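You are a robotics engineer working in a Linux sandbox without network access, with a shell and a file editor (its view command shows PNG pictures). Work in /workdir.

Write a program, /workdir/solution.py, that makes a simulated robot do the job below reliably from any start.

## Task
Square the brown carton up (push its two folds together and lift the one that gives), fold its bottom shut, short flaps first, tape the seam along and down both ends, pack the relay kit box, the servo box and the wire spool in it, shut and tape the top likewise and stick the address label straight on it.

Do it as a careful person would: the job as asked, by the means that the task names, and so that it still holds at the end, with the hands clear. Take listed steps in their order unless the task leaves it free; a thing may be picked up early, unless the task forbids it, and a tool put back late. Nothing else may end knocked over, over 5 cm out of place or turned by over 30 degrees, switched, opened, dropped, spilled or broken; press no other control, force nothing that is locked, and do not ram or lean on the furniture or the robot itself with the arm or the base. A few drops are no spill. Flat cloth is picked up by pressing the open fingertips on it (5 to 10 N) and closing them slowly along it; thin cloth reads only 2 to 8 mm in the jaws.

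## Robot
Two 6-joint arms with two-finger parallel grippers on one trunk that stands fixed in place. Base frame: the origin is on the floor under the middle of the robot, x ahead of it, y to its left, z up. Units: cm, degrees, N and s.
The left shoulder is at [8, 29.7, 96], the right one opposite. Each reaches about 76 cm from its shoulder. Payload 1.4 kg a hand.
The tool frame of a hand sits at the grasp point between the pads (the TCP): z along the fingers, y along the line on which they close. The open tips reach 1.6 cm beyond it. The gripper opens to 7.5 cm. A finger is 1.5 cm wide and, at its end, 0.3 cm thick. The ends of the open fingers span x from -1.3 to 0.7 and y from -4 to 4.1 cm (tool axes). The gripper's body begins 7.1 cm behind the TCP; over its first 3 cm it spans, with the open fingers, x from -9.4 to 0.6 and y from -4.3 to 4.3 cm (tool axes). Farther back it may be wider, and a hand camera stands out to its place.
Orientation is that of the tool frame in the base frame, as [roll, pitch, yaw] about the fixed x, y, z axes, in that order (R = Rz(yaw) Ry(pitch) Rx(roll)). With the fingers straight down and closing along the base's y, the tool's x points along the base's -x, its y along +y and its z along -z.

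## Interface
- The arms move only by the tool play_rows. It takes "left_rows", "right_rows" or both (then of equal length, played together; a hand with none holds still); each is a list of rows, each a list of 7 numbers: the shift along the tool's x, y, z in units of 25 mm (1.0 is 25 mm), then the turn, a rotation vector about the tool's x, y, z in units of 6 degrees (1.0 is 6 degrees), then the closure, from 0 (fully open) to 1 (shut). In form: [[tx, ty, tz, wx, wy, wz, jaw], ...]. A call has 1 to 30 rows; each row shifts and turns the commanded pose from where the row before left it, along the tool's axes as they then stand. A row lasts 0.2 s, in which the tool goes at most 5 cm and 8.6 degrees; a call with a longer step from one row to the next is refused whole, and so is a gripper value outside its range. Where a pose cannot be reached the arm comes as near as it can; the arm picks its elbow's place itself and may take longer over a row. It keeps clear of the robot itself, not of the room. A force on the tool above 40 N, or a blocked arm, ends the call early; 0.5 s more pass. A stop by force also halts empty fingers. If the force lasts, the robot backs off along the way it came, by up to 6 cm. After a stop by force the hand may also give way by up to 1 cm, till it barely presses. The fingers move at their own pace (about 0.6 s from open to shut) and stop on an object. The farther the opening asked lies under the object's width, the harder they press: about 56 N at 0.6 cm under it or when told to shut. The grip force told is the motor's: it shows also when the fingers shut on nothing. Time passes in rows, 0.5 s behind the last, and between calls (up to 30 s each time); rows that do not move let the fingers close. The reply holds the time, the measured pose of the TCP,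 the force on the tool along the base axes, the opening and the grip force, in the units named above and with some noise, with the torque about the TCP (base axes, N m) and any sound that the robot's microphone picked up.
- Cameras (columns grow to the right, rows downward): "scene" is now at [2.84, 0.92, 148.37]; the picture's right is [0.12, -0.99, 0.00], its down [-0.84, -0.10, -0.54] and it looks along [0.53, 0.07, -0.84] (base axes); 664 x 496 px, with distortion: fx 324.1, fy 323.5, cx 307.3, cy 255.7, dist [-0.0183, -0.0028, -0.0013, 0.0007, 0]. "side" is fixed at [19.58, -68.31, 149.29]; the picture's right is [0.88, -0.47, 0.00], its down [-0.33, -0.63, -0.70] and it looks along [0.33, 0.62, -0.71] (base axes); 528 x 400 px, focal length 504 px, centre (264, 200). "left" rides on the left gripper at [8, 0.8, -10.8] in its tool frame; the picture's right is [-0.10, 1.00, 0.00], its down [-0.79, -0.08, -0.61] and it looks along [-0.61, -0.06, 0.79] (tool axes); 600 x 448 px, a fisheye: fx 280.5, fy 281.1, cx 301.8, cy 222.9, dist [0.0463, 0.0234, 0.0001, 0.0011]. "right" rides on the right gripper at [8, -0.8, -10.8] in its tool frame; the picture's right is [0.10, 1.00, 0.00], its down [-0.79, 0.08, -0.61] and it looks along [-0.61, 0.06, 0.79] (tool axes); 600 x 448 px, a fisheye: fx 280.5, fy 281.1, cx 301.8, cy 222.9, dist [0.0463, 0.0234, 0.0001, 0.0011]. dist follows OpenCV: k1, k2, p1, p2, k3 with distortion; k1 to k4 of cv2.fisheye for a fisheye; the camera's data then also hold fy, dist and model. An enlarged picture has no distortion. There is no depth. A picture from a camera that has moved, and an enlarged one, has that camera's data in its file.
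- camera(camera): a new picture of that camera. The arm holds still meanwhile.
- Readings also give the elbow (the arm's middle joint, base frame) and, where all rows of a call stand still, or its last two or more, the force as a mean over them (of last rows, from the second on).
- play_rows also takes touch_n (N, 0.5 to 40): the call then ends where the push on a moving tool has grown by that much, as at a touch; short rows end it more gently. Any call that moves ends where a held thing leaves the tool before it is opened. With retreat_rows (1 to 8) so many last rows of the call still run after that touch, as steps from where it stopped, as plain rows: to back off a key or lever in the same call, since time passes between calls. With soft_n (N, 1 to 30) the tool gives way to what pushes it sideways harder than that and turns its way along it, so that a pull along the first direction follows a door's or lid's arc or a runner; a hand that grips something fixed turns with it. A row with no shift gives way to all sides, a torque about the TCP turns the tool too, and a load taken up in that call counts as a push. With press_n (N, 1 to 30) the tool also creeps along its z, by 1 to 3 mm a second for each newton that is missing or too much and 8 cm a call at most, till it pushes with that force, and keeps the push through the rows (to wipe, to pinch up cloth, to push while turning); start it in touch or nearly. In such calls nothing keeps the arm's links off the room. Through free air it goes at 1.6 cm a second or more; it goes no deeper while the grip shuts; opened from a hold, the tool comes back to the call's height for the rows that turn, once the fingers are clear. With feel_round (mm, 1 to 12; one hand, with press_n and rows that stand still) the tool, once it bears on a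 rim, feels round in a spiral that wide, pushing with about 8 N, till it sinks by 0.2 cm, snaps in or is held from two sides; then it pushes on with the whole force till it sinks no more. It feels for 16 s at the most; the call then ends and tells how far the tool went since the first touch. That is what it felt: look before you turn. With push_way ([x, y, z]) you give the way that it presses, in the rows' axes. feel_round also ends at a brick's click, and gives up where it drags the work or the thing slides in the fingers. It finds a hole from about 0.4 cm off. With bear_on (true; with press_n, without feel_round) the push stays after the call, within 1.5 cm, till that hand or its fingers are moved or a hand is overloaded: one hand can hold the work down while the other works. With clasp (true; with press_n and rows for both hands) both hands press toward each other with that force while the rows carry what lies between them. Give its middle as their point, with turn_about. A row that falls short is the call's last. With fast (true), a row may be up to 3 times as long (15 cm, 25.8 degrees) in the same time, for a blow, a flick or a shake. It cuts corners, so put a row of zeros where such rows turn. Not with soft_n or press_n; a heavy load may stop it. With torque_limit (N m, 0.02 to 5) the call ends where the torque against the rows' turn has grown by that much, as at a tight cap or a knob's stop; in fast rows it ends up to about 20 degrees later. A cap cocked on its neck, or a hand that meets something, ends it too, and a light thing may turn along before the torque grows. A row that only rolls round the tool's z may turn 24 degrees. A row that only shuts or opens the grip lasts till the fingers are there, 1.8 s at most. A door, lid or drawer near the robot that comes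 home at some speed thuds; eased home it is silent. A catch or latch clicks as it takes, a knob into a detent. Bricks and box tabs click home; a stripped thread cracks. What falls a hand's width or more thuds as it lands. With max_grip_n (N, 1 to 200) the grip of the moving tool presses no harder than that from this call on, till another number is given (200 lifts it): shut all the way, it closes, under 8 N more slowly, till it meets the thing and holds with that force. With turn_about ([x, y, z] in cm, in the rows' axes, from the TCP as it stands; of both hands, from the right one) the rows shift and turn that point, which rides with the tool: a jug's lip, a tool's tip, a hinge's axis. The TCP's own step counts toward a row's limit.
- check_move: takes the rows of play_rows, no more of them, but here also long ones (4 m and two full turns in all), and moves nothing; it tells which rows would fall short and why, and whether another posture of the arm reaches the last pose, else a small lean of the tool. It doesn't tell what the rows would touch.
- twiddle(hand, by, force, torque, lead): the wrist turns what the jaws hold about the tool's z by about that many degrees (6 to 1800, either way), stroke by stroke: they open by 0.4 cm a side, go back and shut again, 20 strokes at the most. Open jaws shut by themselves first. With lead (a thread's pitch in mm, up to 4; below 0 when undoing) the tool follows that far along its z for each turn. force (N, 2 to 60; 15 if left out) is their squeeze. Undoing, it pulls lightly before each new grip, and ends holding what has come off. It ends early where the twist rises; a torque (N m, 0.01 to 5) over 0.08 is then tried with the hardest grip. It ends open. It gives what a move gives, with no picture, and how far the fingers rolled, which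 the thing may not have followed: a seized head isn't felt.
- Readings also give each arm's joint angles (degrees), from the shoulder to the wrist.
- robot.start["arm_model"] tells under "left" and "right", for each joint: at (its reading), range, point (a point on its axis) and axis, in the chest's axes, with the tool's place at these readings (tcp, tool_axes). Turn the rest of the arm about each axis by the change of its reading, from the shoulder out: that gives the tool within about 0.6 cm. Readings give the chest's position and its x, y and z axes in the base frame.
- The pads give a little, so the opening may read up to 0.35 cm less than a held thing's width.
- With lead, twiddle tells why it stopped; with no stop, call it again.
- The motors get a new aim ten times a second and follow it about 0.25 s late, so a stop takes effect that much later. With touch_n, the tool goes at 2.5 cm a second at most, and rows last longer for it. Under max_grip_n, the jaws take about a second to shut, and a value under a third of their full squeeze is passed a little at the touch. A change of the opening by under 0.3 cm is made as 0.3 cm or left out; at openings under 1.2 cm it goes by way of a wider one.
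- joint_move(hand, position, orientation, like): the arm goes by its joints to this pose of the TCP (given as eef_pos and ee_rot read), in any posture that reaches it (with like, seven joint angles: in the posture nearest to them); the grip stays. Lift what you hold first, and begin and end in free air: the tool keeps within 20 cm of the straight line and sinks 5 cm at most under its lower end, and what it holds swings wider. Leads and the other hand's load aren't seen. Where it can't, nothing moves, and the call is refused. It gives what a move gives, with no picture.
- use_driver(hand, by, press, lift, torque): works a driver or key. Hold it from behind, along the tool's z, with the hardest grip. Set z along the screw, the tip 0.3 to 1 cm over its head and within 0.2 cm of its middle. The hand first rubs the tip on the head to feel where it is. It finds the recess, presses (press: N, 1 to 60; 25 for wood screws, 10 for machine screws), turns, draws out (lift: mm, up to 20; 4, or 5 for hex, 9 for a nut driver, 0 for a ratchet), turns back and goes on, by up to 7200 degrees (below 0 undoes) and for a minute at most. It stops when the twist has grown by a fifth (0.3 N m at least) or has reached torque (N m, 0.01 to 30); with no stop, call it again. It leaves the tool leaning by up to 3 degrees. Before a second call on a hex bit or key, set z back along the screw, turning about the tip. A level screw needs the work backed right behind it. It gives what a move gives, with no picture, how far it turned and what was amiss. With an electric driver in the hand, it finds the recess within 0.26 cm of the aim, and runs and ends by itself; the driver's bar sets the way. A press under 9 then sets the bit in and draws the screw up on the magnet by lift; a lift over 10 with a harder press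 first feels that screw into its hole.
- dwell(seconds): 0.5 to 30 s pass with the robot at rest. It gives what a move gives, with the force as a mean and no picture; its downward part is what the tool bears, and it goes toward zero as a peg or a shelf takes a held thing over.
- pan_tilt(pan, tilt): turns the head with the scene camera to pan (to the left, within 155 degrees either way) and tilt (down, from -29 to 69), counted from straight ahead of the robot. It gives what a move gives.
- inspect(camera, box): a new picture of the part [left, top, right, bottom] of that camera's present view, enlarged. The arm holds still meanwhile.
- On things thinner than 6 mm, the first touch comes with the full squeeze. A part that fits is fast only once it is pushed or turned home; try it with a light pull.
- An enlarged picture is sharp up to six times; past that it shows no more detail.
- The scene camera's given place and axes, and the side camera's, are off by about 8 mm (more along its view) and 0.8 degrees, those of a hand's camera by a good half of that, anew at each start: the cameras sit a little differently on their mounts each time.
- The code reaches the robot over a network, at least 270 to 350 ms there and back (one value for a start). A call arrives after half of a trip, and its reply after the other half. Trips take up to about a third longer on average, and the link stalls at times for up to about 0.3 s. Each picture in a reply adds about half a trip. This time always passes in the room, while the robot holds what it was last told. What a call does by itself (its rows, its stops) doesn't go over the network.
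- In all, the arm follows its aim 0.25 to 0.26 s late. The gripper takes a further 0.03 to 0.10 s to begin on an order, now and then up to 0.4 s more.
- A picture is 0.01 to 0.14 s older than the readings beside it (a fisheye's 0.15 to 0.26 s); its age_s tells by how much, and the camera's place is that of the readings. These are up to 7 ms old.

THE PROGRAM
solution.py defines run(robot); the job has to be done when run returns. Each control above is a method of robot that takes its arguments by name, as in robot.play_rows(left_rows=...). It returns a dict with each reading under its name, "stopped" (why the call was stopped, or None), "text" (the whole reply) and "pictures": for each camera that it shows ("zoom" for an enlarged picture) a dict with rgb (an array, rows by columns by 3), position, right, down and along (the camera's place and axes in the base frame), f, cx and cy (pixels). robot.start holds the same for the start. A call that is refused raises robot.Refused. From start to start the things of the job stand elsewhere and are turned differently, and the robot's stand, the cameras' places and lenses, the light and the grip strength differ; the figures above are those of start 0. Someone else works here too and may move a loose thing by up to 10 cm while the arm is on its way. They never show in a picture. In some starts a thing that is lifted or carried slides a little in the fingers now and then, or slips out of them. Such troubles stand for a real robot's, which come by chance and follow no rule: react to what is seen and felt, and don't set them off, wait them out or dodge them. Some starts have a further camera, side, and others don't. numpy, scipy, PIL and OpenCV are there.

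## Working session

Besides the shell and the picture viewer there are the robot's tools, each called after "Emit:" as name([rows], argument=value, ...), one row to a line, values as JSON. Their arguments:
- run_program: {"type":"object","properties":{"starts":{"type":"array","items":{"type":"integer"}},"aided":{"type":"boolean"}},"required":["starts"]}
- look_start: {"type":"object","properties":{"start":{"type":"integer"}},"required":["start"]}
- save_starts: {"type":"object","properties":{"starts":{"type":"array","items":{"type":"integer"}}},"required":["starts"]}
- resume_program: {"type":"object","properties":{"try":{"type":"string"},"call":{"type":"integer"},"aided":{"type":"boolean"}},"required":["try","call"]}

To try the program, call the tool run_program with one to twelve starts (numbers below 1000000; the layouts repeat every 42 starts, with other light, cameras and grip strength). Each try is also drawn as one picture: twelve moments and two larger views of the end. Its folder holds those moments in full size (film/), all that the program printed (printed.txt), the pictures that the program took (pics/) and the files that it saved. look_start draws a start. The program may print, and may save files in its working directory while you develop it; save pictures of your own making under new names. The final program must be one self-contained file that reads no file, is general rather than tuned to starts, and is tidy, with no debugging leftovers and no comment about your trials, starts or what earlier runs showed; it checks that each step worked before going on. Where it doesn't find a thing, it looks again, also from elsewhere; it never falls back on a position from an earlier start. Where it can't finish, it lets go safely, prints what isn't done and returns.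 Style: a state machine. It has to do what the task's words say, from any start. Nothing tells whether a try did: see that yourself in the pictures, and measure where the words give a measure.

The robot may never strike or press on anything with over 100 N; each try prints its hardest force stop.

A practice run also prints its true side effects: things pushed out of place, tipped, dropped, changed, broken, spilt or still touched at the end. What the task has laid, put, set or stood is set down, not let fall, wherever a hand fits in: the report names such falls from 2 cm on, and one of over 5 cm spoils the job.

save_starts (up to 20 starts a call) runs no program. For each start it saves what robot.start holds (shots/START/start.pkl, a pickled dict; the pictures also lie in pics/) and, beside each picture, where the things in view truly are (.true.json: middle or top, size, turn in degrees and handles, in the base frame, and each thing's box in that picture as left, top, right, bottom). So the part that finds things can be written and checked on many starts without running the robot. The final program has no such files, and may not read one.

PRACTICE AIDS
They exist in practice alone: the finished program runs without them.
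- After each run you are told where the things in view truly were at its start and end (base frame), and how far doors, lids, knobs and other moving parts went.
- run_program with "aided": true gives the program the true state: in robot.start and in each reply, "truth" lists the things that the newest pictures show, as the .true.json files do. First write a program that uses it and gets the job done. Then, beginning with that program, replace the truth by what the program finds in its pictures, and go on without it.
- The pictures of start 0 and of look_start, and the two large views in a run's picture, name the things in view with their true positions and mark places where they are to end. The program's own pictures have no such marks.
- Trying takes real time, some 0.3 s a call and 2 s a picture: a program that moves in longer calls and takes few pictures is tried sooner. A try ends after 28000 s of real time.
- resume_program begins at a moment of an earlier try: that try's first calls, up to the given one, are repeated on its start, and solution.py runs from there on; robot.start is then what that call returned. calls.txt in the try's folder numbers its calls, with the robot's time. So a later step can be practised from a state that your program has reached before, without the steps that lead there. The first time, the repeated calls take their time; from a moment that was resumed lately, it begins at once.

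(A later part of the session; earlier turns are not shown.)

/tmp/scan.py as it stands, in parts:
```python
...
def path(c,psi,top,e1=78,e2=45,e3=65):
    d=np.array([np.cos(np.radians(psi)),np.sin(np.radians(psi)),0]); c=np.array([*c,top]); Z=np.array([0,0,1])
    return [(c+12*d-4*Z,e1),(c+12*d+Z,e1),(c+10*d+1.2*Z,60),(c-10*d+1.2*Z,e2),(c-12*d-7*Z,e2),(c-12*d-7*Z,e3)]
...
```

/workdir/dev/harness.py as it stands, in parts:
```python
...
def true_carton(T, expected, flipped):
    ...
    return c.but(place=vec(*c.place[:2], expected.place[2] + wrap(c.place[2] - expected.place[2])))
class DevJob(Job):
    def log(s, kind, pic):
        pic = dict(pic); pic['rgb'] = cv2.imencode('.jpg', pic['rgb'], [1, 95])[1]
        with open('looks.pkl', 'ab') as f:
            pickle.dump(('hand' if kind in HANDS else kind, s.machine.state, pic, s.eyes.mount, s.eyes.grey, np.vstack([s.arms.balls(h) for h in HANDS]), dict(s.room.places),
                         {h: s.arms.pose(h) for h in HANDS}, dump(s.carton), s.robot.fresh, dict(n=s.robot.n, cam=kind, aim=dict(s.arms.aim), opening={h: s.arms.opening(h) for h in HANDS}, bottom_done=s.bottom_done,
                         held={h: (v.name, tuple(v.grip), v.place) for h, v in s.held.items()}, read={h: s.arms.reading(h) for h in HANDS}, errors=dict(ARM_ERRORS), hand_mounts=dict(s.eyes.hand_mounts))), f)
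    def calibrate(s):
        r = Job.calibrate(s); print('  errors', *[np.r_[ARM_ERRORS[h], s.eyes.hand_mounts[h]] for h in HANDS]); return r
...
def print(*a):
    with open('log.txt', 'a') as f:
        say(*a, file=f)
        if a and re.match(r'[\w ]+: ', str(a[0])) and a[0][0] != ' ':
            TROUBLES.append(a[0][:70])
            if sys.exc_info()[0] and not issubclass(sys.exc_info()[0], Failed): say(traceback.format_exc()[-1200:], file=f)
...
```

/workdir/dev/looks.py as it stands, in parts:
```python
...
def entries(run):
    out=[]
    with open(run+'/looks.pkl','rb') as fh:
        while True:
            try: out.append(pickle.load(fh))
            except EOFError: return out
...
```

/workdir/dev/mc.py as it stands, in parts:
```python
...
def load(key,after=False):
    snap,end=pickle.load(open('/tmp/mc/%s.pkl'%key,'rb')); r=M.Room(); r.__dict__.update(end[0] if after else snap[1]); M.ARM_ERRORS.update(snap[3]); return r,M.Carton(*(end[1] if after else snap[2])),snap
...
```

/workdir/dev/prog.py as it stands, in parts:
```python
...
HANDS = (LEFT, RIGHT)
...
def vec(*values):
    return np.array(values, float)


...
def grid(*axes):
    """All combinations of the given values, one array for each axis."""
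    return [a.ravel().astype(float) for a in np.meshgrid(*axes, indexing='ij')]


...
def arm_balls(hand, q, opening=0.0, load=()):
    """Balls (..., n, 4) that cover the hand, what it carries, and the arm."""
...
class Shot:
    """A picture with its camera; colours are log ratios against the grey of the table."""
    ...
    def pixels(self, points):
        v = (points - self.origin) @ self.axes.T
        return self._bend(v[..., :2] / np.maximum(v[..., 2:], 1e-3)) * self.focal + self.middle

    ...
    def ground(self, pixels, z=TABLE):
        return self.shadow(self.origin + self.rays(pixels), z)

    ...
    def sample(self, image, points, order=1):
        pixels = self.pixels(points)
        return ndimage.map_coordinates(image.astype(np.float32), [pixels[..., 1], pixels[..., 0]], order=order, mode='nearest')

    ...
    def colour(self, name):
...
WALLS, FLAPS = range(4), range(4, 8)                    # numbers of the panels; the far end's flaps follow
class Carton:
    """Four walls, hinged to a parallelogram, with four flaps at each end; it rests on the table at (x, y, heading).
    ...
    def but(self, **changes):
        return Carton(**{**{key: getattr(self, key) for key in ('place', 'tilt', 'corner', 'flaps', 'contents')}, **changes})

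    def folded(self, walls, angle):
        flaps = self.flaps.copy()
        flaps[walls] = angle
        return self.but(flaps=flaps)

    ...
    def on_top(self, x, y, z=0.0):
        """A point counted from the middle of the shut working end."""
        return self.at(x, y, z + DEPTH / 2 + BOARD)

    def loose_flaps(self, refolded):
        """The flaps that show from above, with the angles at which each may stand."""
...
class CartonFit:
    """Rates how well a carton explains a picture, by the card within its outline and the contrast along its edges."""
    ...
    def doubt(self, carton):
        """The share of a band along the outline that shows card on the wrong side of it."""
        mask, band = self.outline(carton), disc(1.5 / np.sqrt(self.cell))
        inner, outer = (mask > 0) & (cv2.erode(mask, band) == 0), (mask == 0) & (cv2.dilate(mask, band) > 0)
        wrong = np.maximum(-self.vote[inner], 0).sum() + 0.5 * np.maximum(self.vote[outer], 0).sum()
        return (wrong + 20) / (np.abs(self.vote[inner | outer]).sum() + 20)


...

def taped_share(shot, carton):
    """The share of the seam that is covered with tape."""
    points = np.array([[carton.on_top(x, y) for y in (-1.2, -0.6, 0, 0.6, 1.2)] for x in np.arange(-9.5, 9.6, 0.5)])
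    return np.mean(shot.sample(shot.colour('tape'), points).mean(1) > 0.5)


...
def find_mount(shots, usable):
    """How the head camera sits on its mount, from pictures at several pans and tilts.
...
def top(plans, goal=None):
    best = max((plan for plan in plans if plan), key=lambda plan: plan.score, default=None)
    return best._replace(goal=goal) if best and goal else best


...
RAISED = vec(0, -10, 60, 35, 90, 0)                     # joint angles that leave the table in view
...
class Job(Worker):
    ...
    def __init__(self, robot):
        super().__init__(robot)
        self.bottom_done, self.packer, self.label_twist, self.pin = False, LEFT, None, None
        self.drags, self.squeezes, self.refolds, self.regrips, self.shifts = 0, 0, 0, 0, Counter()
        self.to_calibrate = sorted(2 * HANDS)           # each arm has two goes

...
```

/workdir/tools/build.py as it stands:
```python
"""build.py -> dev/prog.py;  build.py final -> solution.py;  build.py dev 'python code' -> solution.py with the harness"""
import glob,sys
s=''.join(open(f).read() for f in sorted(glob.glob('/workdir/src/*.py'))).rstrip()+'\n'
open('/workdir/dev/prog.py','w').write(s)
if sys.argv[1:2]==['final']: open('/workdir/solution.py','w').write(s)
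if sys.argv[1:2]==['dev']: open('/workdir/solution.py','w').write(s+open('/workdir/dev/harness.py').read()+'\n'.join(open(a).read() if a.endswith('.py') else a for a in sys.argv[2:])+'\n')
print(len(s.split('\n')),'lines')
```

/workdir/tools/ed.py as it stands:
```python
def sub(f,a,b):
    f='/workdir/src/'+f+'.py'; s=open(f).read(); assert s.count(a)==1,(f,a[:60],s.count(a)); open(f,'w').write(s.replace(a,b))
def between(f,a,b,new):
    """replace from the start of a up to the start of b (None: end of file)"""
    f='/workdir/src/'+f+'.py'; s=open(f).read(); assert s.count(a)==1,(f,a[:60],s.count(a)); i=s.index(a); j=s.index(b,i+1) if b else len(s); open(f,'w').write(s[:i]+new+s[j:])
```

View /workdir/view/m.png

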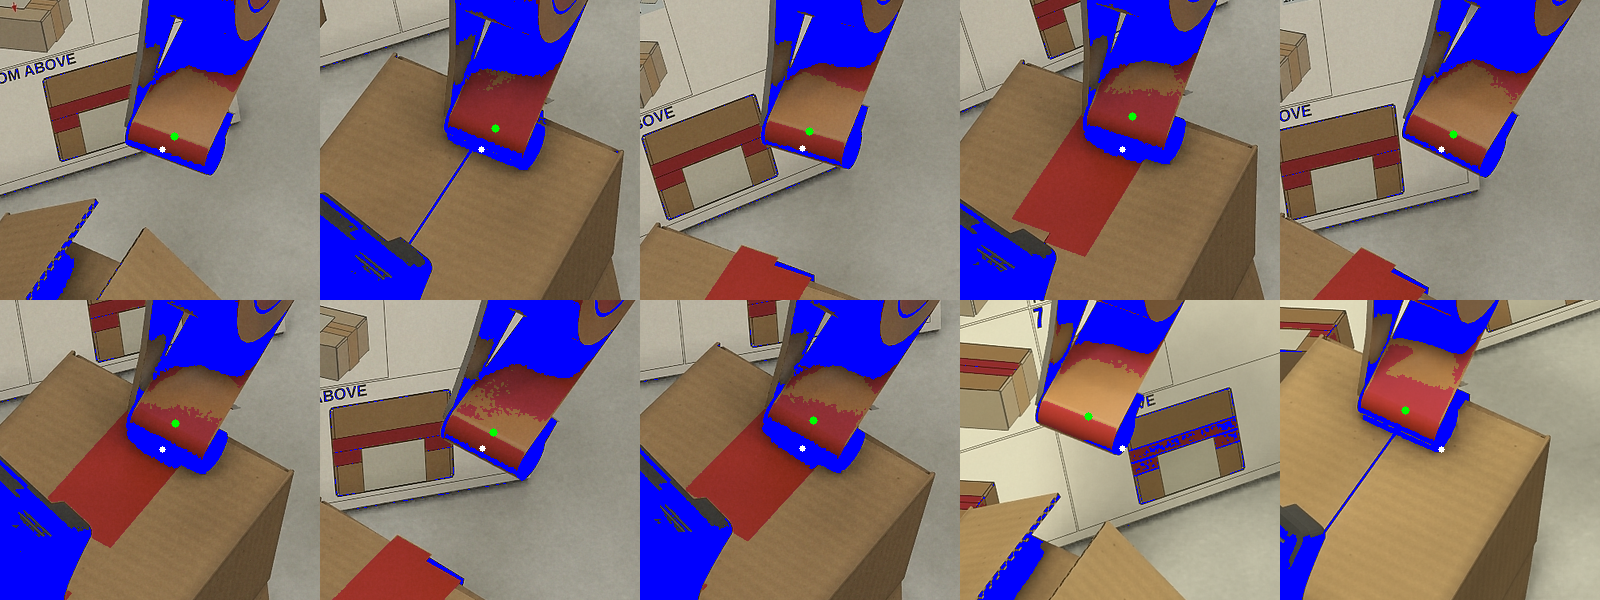

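```bash
cd /workdir && export PYTHONPATH=tools:$PYTHONPATH && python3 - <<'EOF'
from ed import *
sub('e_fit','''def taped_share(shot, carton):''','''def find_seam(shot, carton):
    """The shut carton, slid and turned onto the dark line or the old tape that shows along the middle of its top."""
    y, slope = grid(np.arange(-2.5, 2.51, 0.05), np.arange(-0.2, 0.21, 0.02))
    x = np.arange(-2, 4.6, 0.25)
    points = carton.on_top(0, 0) + x[:, None] * carton.R[:, 0] + (y[:, None] + slope[:, None] * x)[..., None] * carton.R[:, 1]

    def beside(image, by):
        return np.array([shot.sample(image, points + side * by * carton.R[:, 1]) for side in (-1, 1)])

    line = np.clip((beside(shot.light, 0.25) - shot.sample(shot.light, points)).min(0), 0, 1) ** 0.5
    strip = (beside(shot.colour('tape'), 2.2) - beside(shot.colour('tape'), 2.6)).min(0)
    scores = np.maximum(line, strip).mean(1)
    best = scores > scores.max() - 0.03
    moved = np.r_[y[best].mean() * carton.R[:2, 1], np.degrees(slope[best].mean())]
    return carton.but(place=carton.place + moved) if scores.max() > 0.45 else carton


def taped_share(shot, carton):''')
EOF
python3 tools/build.py >/dev/null; cat > dev/t_seam3.py <<'EOF'
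import sys,glob,pickle,os; sys.path.insert(0,'/workdir/dev')
from prog import *
np.set_printoptions(precision=2,suppress=True,linewidth=170,legacy='1.25')
src=open('/workdir/dev/harness.py').read(); exec(src[src.index('NAMES = '):src.index('class DevJob')])
for run in sorted(glob.glob('/workdir/runs/07[23]_start*')):
    L=[]
    with open(run+'/looks.pkl','rb') as f:
        while True:
            try: e=pickle.load(f)
            except EOFError: break
            if e[1]=='tape': L.append(e)
    for a,e in zip(L,L[1:]):
        if e[0]=='zoom' and 12<e[10]['n']-a[10]['n']<26 and e[10]['held']:
            pic=dict(e[2]); pic['rgb']=cv2.imdecode(pic['rgb'],1); shot=Shot(pic,e[3],e[4]); c=Carton(*e[8]).folded(WALLS,90)
            s=find_seam(shot,c); t=true_carton(e[9],c,e[10]['bottom_done']); rel=lambda k: vec(((k.on_top(4,0)-c.on_top(4,0))@c.R)[1],k.place[2]-c.place[2])
            print(run[14:],e[10]['n'],'seen',rel(s),'true',t and rel(t), 'corner %.0f %.0f'%(c.corner,t.corner if t else 0))
EOF
time python3 dev/t_seam3.py
```

```text
072_start16 220 seen [-0.11 -0.57] true [ 0.07 -0.17] corner 87 89
072_start16 516 seen [-0.08 -0.  ] true [ 0.21 -0.12] corner 91 91
072_start17 217 seen [0.13 1.15] true [0.09 1.04] corner 87 88
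072_start17 499 seen [-0.05 -0.  ] true [-0.05  0.06] corner 91 92
072_start21 358 seen [0.01 0.57] true [0.34 0.51] corner 87 88
072_start23 232 seen [0.01 0.57] true [0.03 0.29] corner 88 88
072_start25 261 seen [-0.1 -0. ] true [-0.13  0.17] corner 88 88
072_start30 249 seen [0.11 0.57] true [0.31 0.19] corner 87 88
072_start30 518 seen [-0.08 -0.  ] true [0.23 0.02] corner 90 92
072_start32 218 seen [-0.01  0.38] true [0.16 0.11] corner 89 90
072_start32 504 seen [-0.14 -0.76] true [ 0.14 -0.55] corner 91 91
072_start33 257 seen [-0.05 -0.  ] true [-0.03  0.01] corner 88 88
072_start33 545 seen [-0.05 -0.  ] true [ 0.02 -0.33] corner 91 92
072_start34 249 seen [0.   1.15] true [0.   0.97] corner 88 88
072_start35 241 seen [0.39 0.38] true [ 0.69 -0.15] corner 89 89
072_start35 544 seen [-0.01  0.38] true [0.34 0.  ] corner 91 91
072_start37 238 seen [-0.09 -0.38] true [-0.15 -0.66] corner 88 89
072_start37 535 seen [-0.23 -1.15] true [-0.2  -0.95] corner 91 91
072_start40 231 seen [0.06 0.57] true [0.09 0.57] corner 87 88
072_start40 590 seen [-0.08 -0.  ] true [ 0.01 -0.03] corner 91 92
073_start0 216 seen [-0.06  0.76] true [0.15 0.79] corner 87 88
073_start0 531 seen [-0.08 -0.  ] true [ 0.18 -0.24] corner 91 92
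073_start1 264 seen [-0.19  0.57] true [-0.23  0.24] corner 89 88
073_start1 560 seen [-0.08 -0.  ] true [-0.03 -0.15] corner 90 92
073_start2 228 seen [-0.05 -0.  ] true [-0.09 -0.13] corner 88 87
073_start2 535 seen [-0.28 -1.15] true [-0.26 -1.17] corner 92 92
073_start21 353 seen [0.06 0.57] true [0.4 0.6] corner 88 88
073_start21 675 seen [-0.21 -0.57] true [ 0.12 -0.52] corner 91 92
073_start23 229 seen [-0.01 -0.57] true [-0.02 -0.69] corner 87 88
073_start23 496 seen [-0.1 -0. ] true [-0.03 -0.15] corner 90 92
073_start25 235 seen [-0.06  0.38] true [-0.08  0.34] corner 88 88
073_start25 533 seen [-0.13 -0.  ] true [-0.08  0.05] corner 91 92
073_start3 236 seen [-0.05 -0.  ] true [ 0.25 -0.33] corner 88 89
073_start3 550 seen [-0. -0.] true [0.36 0.02] corner 90 91
073_start34 258 seen [0.16 0.57] true [0.16 0.33] corner 88 88
073_start34 555 seen [-0.16 -0.57] true [-0.09 -0.23] corner 91 92
073_start36 314 seen [0.01 0.57] true [0.27 0.76] corner 88 88
073_start36 603 seen [-0.19 -0.57] true [ 0.12 -0.56] corner 92 92
073_start38 232 seen [0.28 1.15] true [0.52 0.86] corner 87 89
073_start38 506 seen [-0. -0.] true [ 0.31 -0.1 ] corner 91 92
073_start39 284 seen [-0.08 -0.  ] true [0.14 0.12] corner 89 89
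073_start39 575 seen [-0.03 -0.  ] true [ 0.25 -0.22] corner 91 91
073_start41 231 seen [-0.1 -0. ] true [0.05 0.26] corner 88 88
073_start41 515 seen [-0.33 -1.15] true [-0.12 -1.11] corner 90 92
real	0m7.841s
user	0m6.744s
sys	0m1.291s
```

```bash
cd /workdir && cat > dev/t_seam4.py <<'EOF'
exec(open('/workdir/dev/t_seam.py').read().split('ims=[]')[0])
np.set_printoptions(precision=2)
R='/workdir/runs/075_start110/pics/'
balls=np.vstack([arm_balls(h,RAISED,7.5) for h in HANDS])+vec(0,0,0,.8)
S=[Shot(pic(R+'%03d_scene.png'%k),arms=balls) for k in (4,6,8,10)]; mount=find_mount(S,S[0].free); grey=S[-1].grey; print(mount)
ims=[]
for a,b,fl in ((295,327,52),(377,411,60),(464,492,60),(540,573,60)):
    a={377:369,464:454,540:532}.get(a,a)
    shot=Shot(pic(R+'%03d_zoom.png'%a),mount,grey,balls); cen=np.r_[shot.ground(vec(332,248),86),86]
    fit=CartonFit(shot,cen); g=Carton(vec(cen[0],cen[1],-45),0,88,[fl,90,fl,90,0,0,0,0])
    c=fit.best(g,g.loose_flaps(True)); print(a,c.place,c.corner,c.flaps[:4],'doubt',fit.doubt(c))
    sh2=Shot(pic(R+'%03d_zoom.png'%b),mount,grey); shut=c.folded(WALLS,90); s=find_seam(sh2,shut); z=shut.on_top(0,0)[2]+1.2
    near=np.r_[sh2.ground(vec(332,248),z),z]
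    print('   seam',(s.place-c.place)@c.R,'expected roller',(near-shut.on_top(0,0))@shut.R)
    for sh,k in ((shot,c),(sh2,shut)):
        im=sh.picture['rgb'][...,::-1].copy()
        for P in k.points: cv2.polylines(im,[cv2.convexHull(sh.pixels(P).astype(np.int32))],True,(0,255,0),1)
        ims.append(cv2.resize(im,None,fx=.6,fy=.6,interpolation=cv2.INTER_AREA))
cv2.imwrite('/workdir/view/m.png',np.vstack([np.hstack(ims[k::2]) for k in (0,1)]))
EOF
python3 dev/t_seam4.py
```

```text
[-0.05 -0.14 -0.67 -0.04  0.78 -0.23]
295 [ 41.05 -15.2  -49.5 ] 86.74000000000001 [54.2 90.  51.8 90. ] doubt 0.07219172722012815
   seam [ 0.    1.18 -0.38] expected roller [5.95 0.21 1.2 ]
369 [ 48.35 -14.51 -17.9 ] 86.53 [83. 90. 50. 90.] doubt 0.09883864233417054
   seam [0. 0. 0.] expected roller [ 1.9  -8.89  1.2 ]
454 [ 75.76 -60.71 -39.  ] 2.0 [-40.  90. -40.  90.] doubt 0.24939620028880924
   seam [0. 0. 0.] expected roller [-45.39  11.25   1.2 ]
532 [ 50.5 -17.4 -23.3] 84.80799999999999 [41. 90. 94. 90.] doubt 0.09568433146983417
   seam [0. 0. 0.] expected roller [-0.97 -6.08  1.2 ]
```

View /workdir/view/m.png

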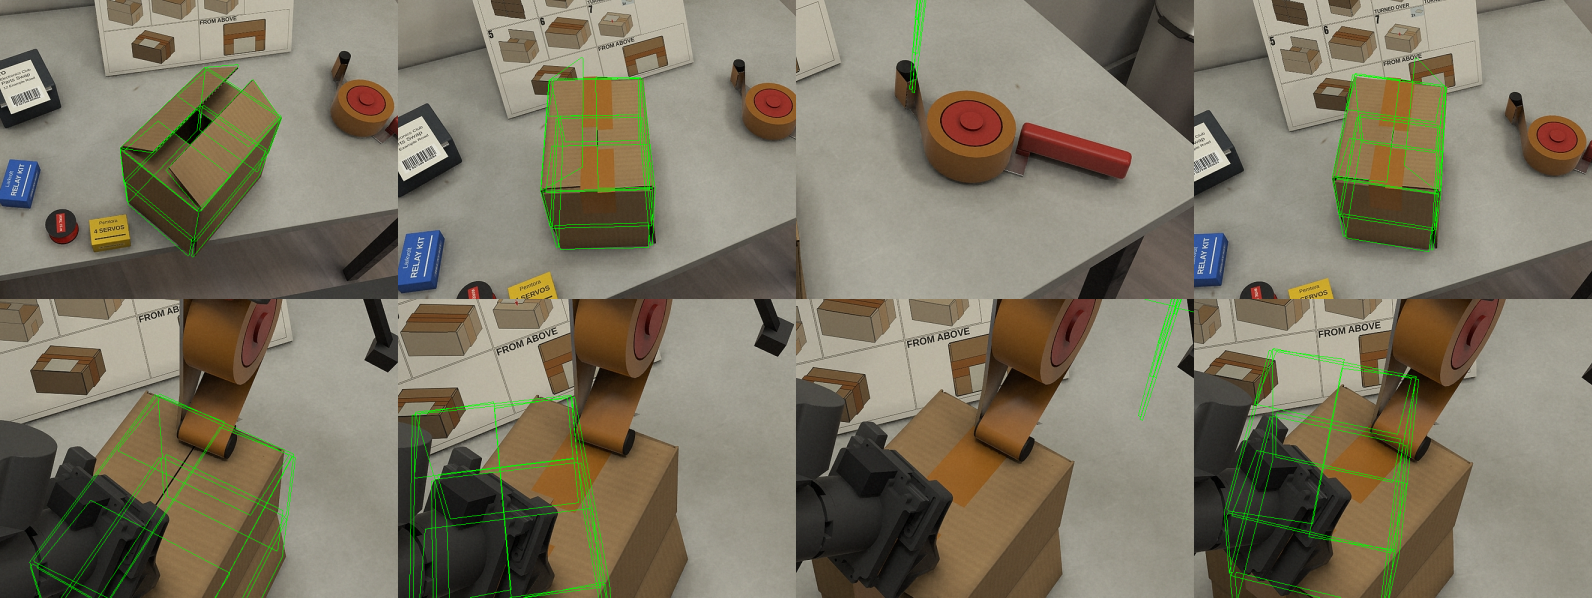

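```bash
cd /workdir && R=runs/075_start116; ls $R/pics/*.png | xargs -n1 basename | sed 's/.png//' | tr '\n' ' '; grep -n joint_move $R/calls.txt | tr '\n' ';'; ls $R/film
```

```text
000_left 000_right 000_scene 000_side 004_scene 006_scene 008_scene 010_scene 011_zoom 014_left 017_left 019_left 022_left 026_left 029_left 031_left 035_zoom 039_right 042_right 044_right 047_right 050_right 052_right 055_right 057_zoom 059_zoom 062_right 076_scene 077_zoom 081_scene 082_zoom 119_zoom 122_zoom 133_zoom 135_zoom 146_zoom 148_zoom 160_zoom 163_zoom 170_zoom 173_zoom 191_zoom 193_zoom 212_zoom 214_scene 215_zoom 217_right 227_scene 228_zoom 230_zoom 246_zoom 282_zoom 284_zoom 290_zoom 292_zoom 297_zoom 299_zoom 307_scene 308_zoom 310_zoom 319_zoom 321_scene 322_zoom 325_scene 326_zoom 333_zoom 335_left 340_zoom 347_zoom 349_scene 350_zoom 353_scene 354_zoom 362_zoom 364_scene 365_zoom 368_scene 369_zoom 376_zoom 378_left 383_zoom 390_zoom 392_scene 393_zoom 396_scene 397_zoom 405_zoom 407_scene 408_zoom 411_scene 412_zoom 419_zoom 421_left 429_zoom 431_scene 432_zoom 434_left 440_scene 441_zoom 447_zoom 449_zoom 457_zoom 459_zoom 467_zoom 469_zoom 476_zoom 478_zoom 496_zoom 499_zoom 517_zoom 519_scene 520_zoom 522_right 530_scene 531_zoom 533_zoom 548_zoom 582_zoom 584_scene 585_zoom 587_right 597_zoom 599_scene 600_zoom 606_zoom 608_scene 609_zoom 626_zoom 92:92 218.7 s joint_move;93:93 219.7 s joint_move;126:126 345.2 s joint_move;127:127 346.2 s joint_move;572:572 1619.0 s joint_move;573:573 1620.1 s joint_move;00_0s.png
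01_59s.png
02_119s.png
03_230s.png
04_501s.png
05_739s.png
06_842s.png
07_961s.png
08_1144s.png
09_1392s.png
10_1526s.png
11_1621s.png
```

View /workdir/runs/075_start116/film.png

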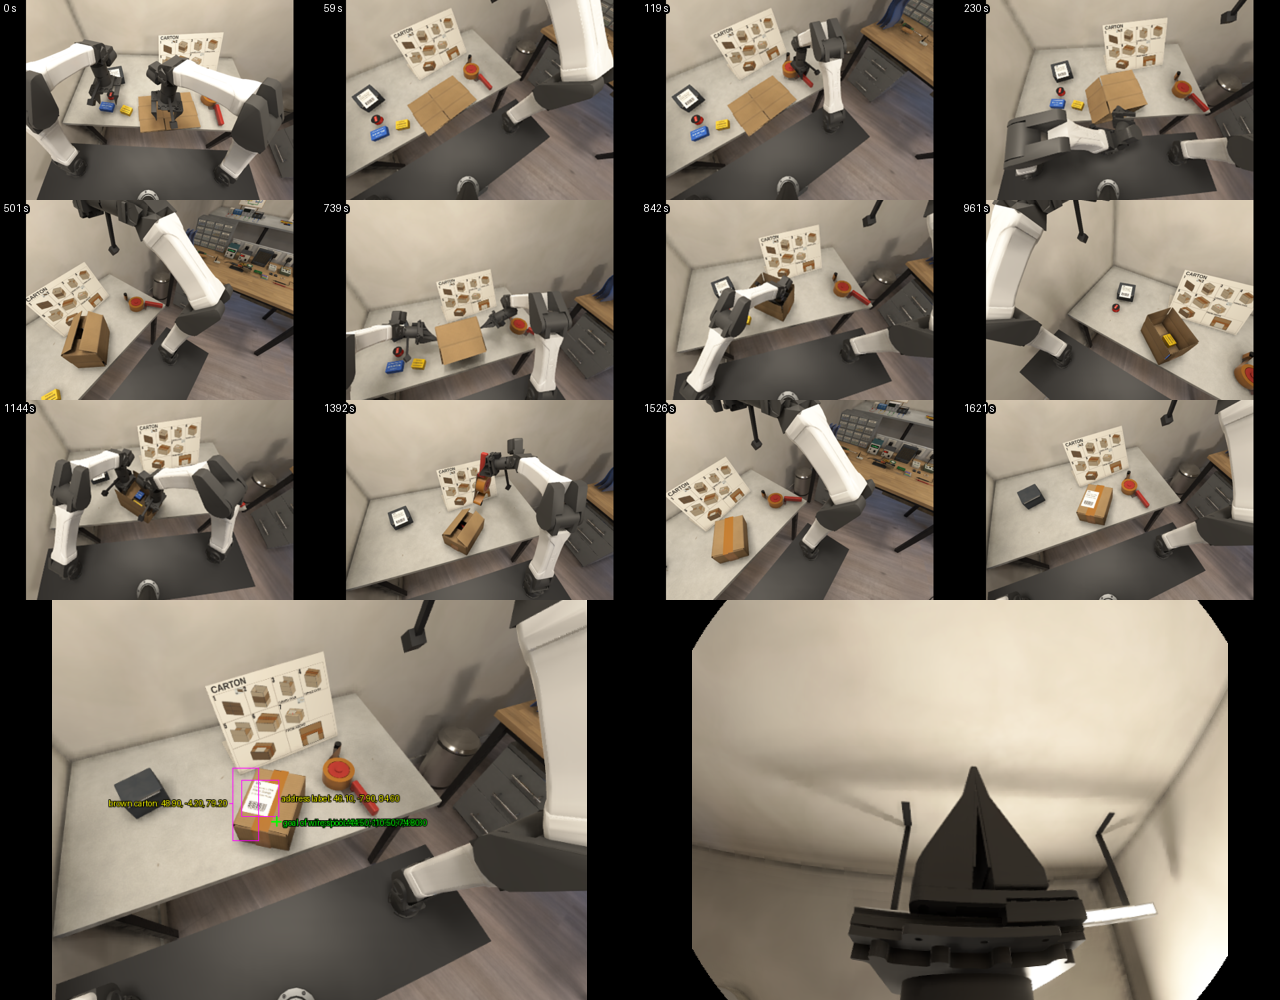

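```bash
cd /workdir && for s in 106 107 108 109 110 112 113 114 115 116 117; do echo -n "$s: "; grep joint_move runs/075_start$s/calls.txt | awk '{printf "%s(%d) ", $1,$2}'; echo; done; sed -n '58,92p;112,128p;550,575p' runs/075_start116/calls.txt | awk '{printf "%s %.1f %s; ", $1, $2-p, substr($4,1,4); p=$2}'; echo; echo; tail -26 runs/075_start106/calls.txt | awk '{printf "%s %.1f %s; ", $1, $2-p, substr($4,1,4); p=$2}'; grep -h STOP runs/07[23]_start*/log.txt | sed 's/STOP@[0-9]*//; s/row [0-9]*//' | cut -c1-90 | sort | uniq -c | sort -rn | head -20
```

```text
106: 355(1044) 356(1045) 
107: 274(790) 276(794) 
108: 407(1193) 408(1194) 
109: 413(1192) 414(1193) 579(1624) 580(1625) 
110: 101(242) 102(243) 181(513) 182(514) 193(573) 194(574) 
112: 
113: 
114: 135(377) 136(378) 398(1163) 399(1164) 
115: 157(407) 158(408) 318(896) 320(900) 
116: 92(218) 93(219) 126(345) 127(346) 572(1619) 573(1620) 
117: 273(787) 275(791) 539(1530) 540(1531) 
58 137.7 came; 59 0.5 insp; 60 6.8 play; 61 1.8 pan_; 62 0.4 came; 63 0.5 insp; 64 2.9 play; 65 3.4 play; 66 1.6 play; 67 1.2 play; 68 1.8 play; 69 1.8 play; 70 2.9 play; 71 1.6 play; 72 2.3 play; 73 1.6 play; 74 1.8 play; 75 1.6 play; 76 1.6 play; 77 1.7 play; 78 1.6 play; 79 1.7 play; 80 1.6 play; 81 1.6 play; 82 1.7 play; 83 1.6 play; 84 1.6 play; 85 1.6 play; 86 1.7 play; 87 1.6 play; 88 12.8 dwel; 89 4.4 play; 90 1.8 play; 91 6.9 play; 92 1.0 join; 112 61.7 play; 113 2.3 play; 114 1.4 play; 115 4.1 play; 116 0.3 insp; 117 7.4 play; 118 0.3 insp; 119 5.1 play; 120 1.9 play; 121 1.6 play; 122 30.8 dwel; 123 2.0 play; 124 1.9 play; 125 4.7 play; 126 1.0 join; 127 1.0 join; 128 0.3 insp; 550 1217.6 play; 551 3.4 play; 552 1.8 play; 553 5.6 play; 554 3.7 play; 555 0.3 insp; 556 2.1 pan_; 557 0.3 came; 558 0.5 insp; 559 6.3 play; 560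 4.2 play; 561 2.9 play; 562 1.6 play; 563 2.6 play; 564 1.9 play; 565 1.8 play; 566 1.2 play; 567 2.4 play; 568 1.3 play; 569 2.4 play; 570 5.5 dwel; 571 2.1 play; 572 1.0 join; 573 1.1 join; 574 0.3 insp; 

484 1402.5 insp; 485 2.4 pan_; 486 0.3 came; 487 0.6 insp; 488 5.9 play; 489 3.5 play; 490 2.1 play; 491 5.6 play; 492 4.3 play; 493 0.3 insp; 494 2.2 pan_; 495 0.3 came; 496 0.5 insp; 497 6.4 play; 498 4.1 play; 499 2.8 play; 500 1.6 play; 501 2.7 play; 502 1.8 play; 503 1.8 play; 504 1.3 play; 505 2.4 play; 506 1.3 play; 507 2.5 play; 508 5.2 play; 509 0.3 insp;      32    stopped in  (right hand): the held thing left the tool; the commanded pose is now the m
     24    stopped in  (left hand): the held thing left the tool; the commanded pose is now the me
      4    stopped in  (right hand): the force on the tool passed its limit at 40 N (the readings 
      2    stopped in  (left hand): the force on the tool passed its limit at 46 N (the readings a
      1    stopped in  (right hand): the force on the tool passed its limit at 50 N (the readings 
      1    stopped in  (right hand): the force on the tool passed its limit at 41 N (the readings 
      1    stopped in  (left hand): the force on the tool passed its limit at 56 N (the readings a
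      1    stopped in  (left hand): the force on the tool passed its limit at 52 N (the readings a
      1    stopped in  (left hand): the force on the tool passed its limit at 40 N (the readings a
```

```bash
cd /workdir; wc -l src/*; ls runs | tail -20
```

```text
   131 src/a_geom.py
   138 src/b_arm.py
   195 src/c_motion.py
   187 src/d_shot.py
    95 src/e_carton.py
   166 src/e_fit.py
   150 src/e_things.py
    75 src/f_calibrate.py
   110 src/g_room.py
   253 src/h_plans.py
   269 src/h_tools.py
    38 src/i_eyes.py
   327 src/j_worker.py
   435 src/k_job.py
    42 src/l_run.py
  2611 total
074_start104
074_start105
074_start94
074_start95
074_start96
074_start97
074_start98
074_start99
075_start106
075_start107
075_start108
075_start109
075_start110
075_start111
075_start112
075_start113
075_start114
075_start115
075_start116
075_start117
```

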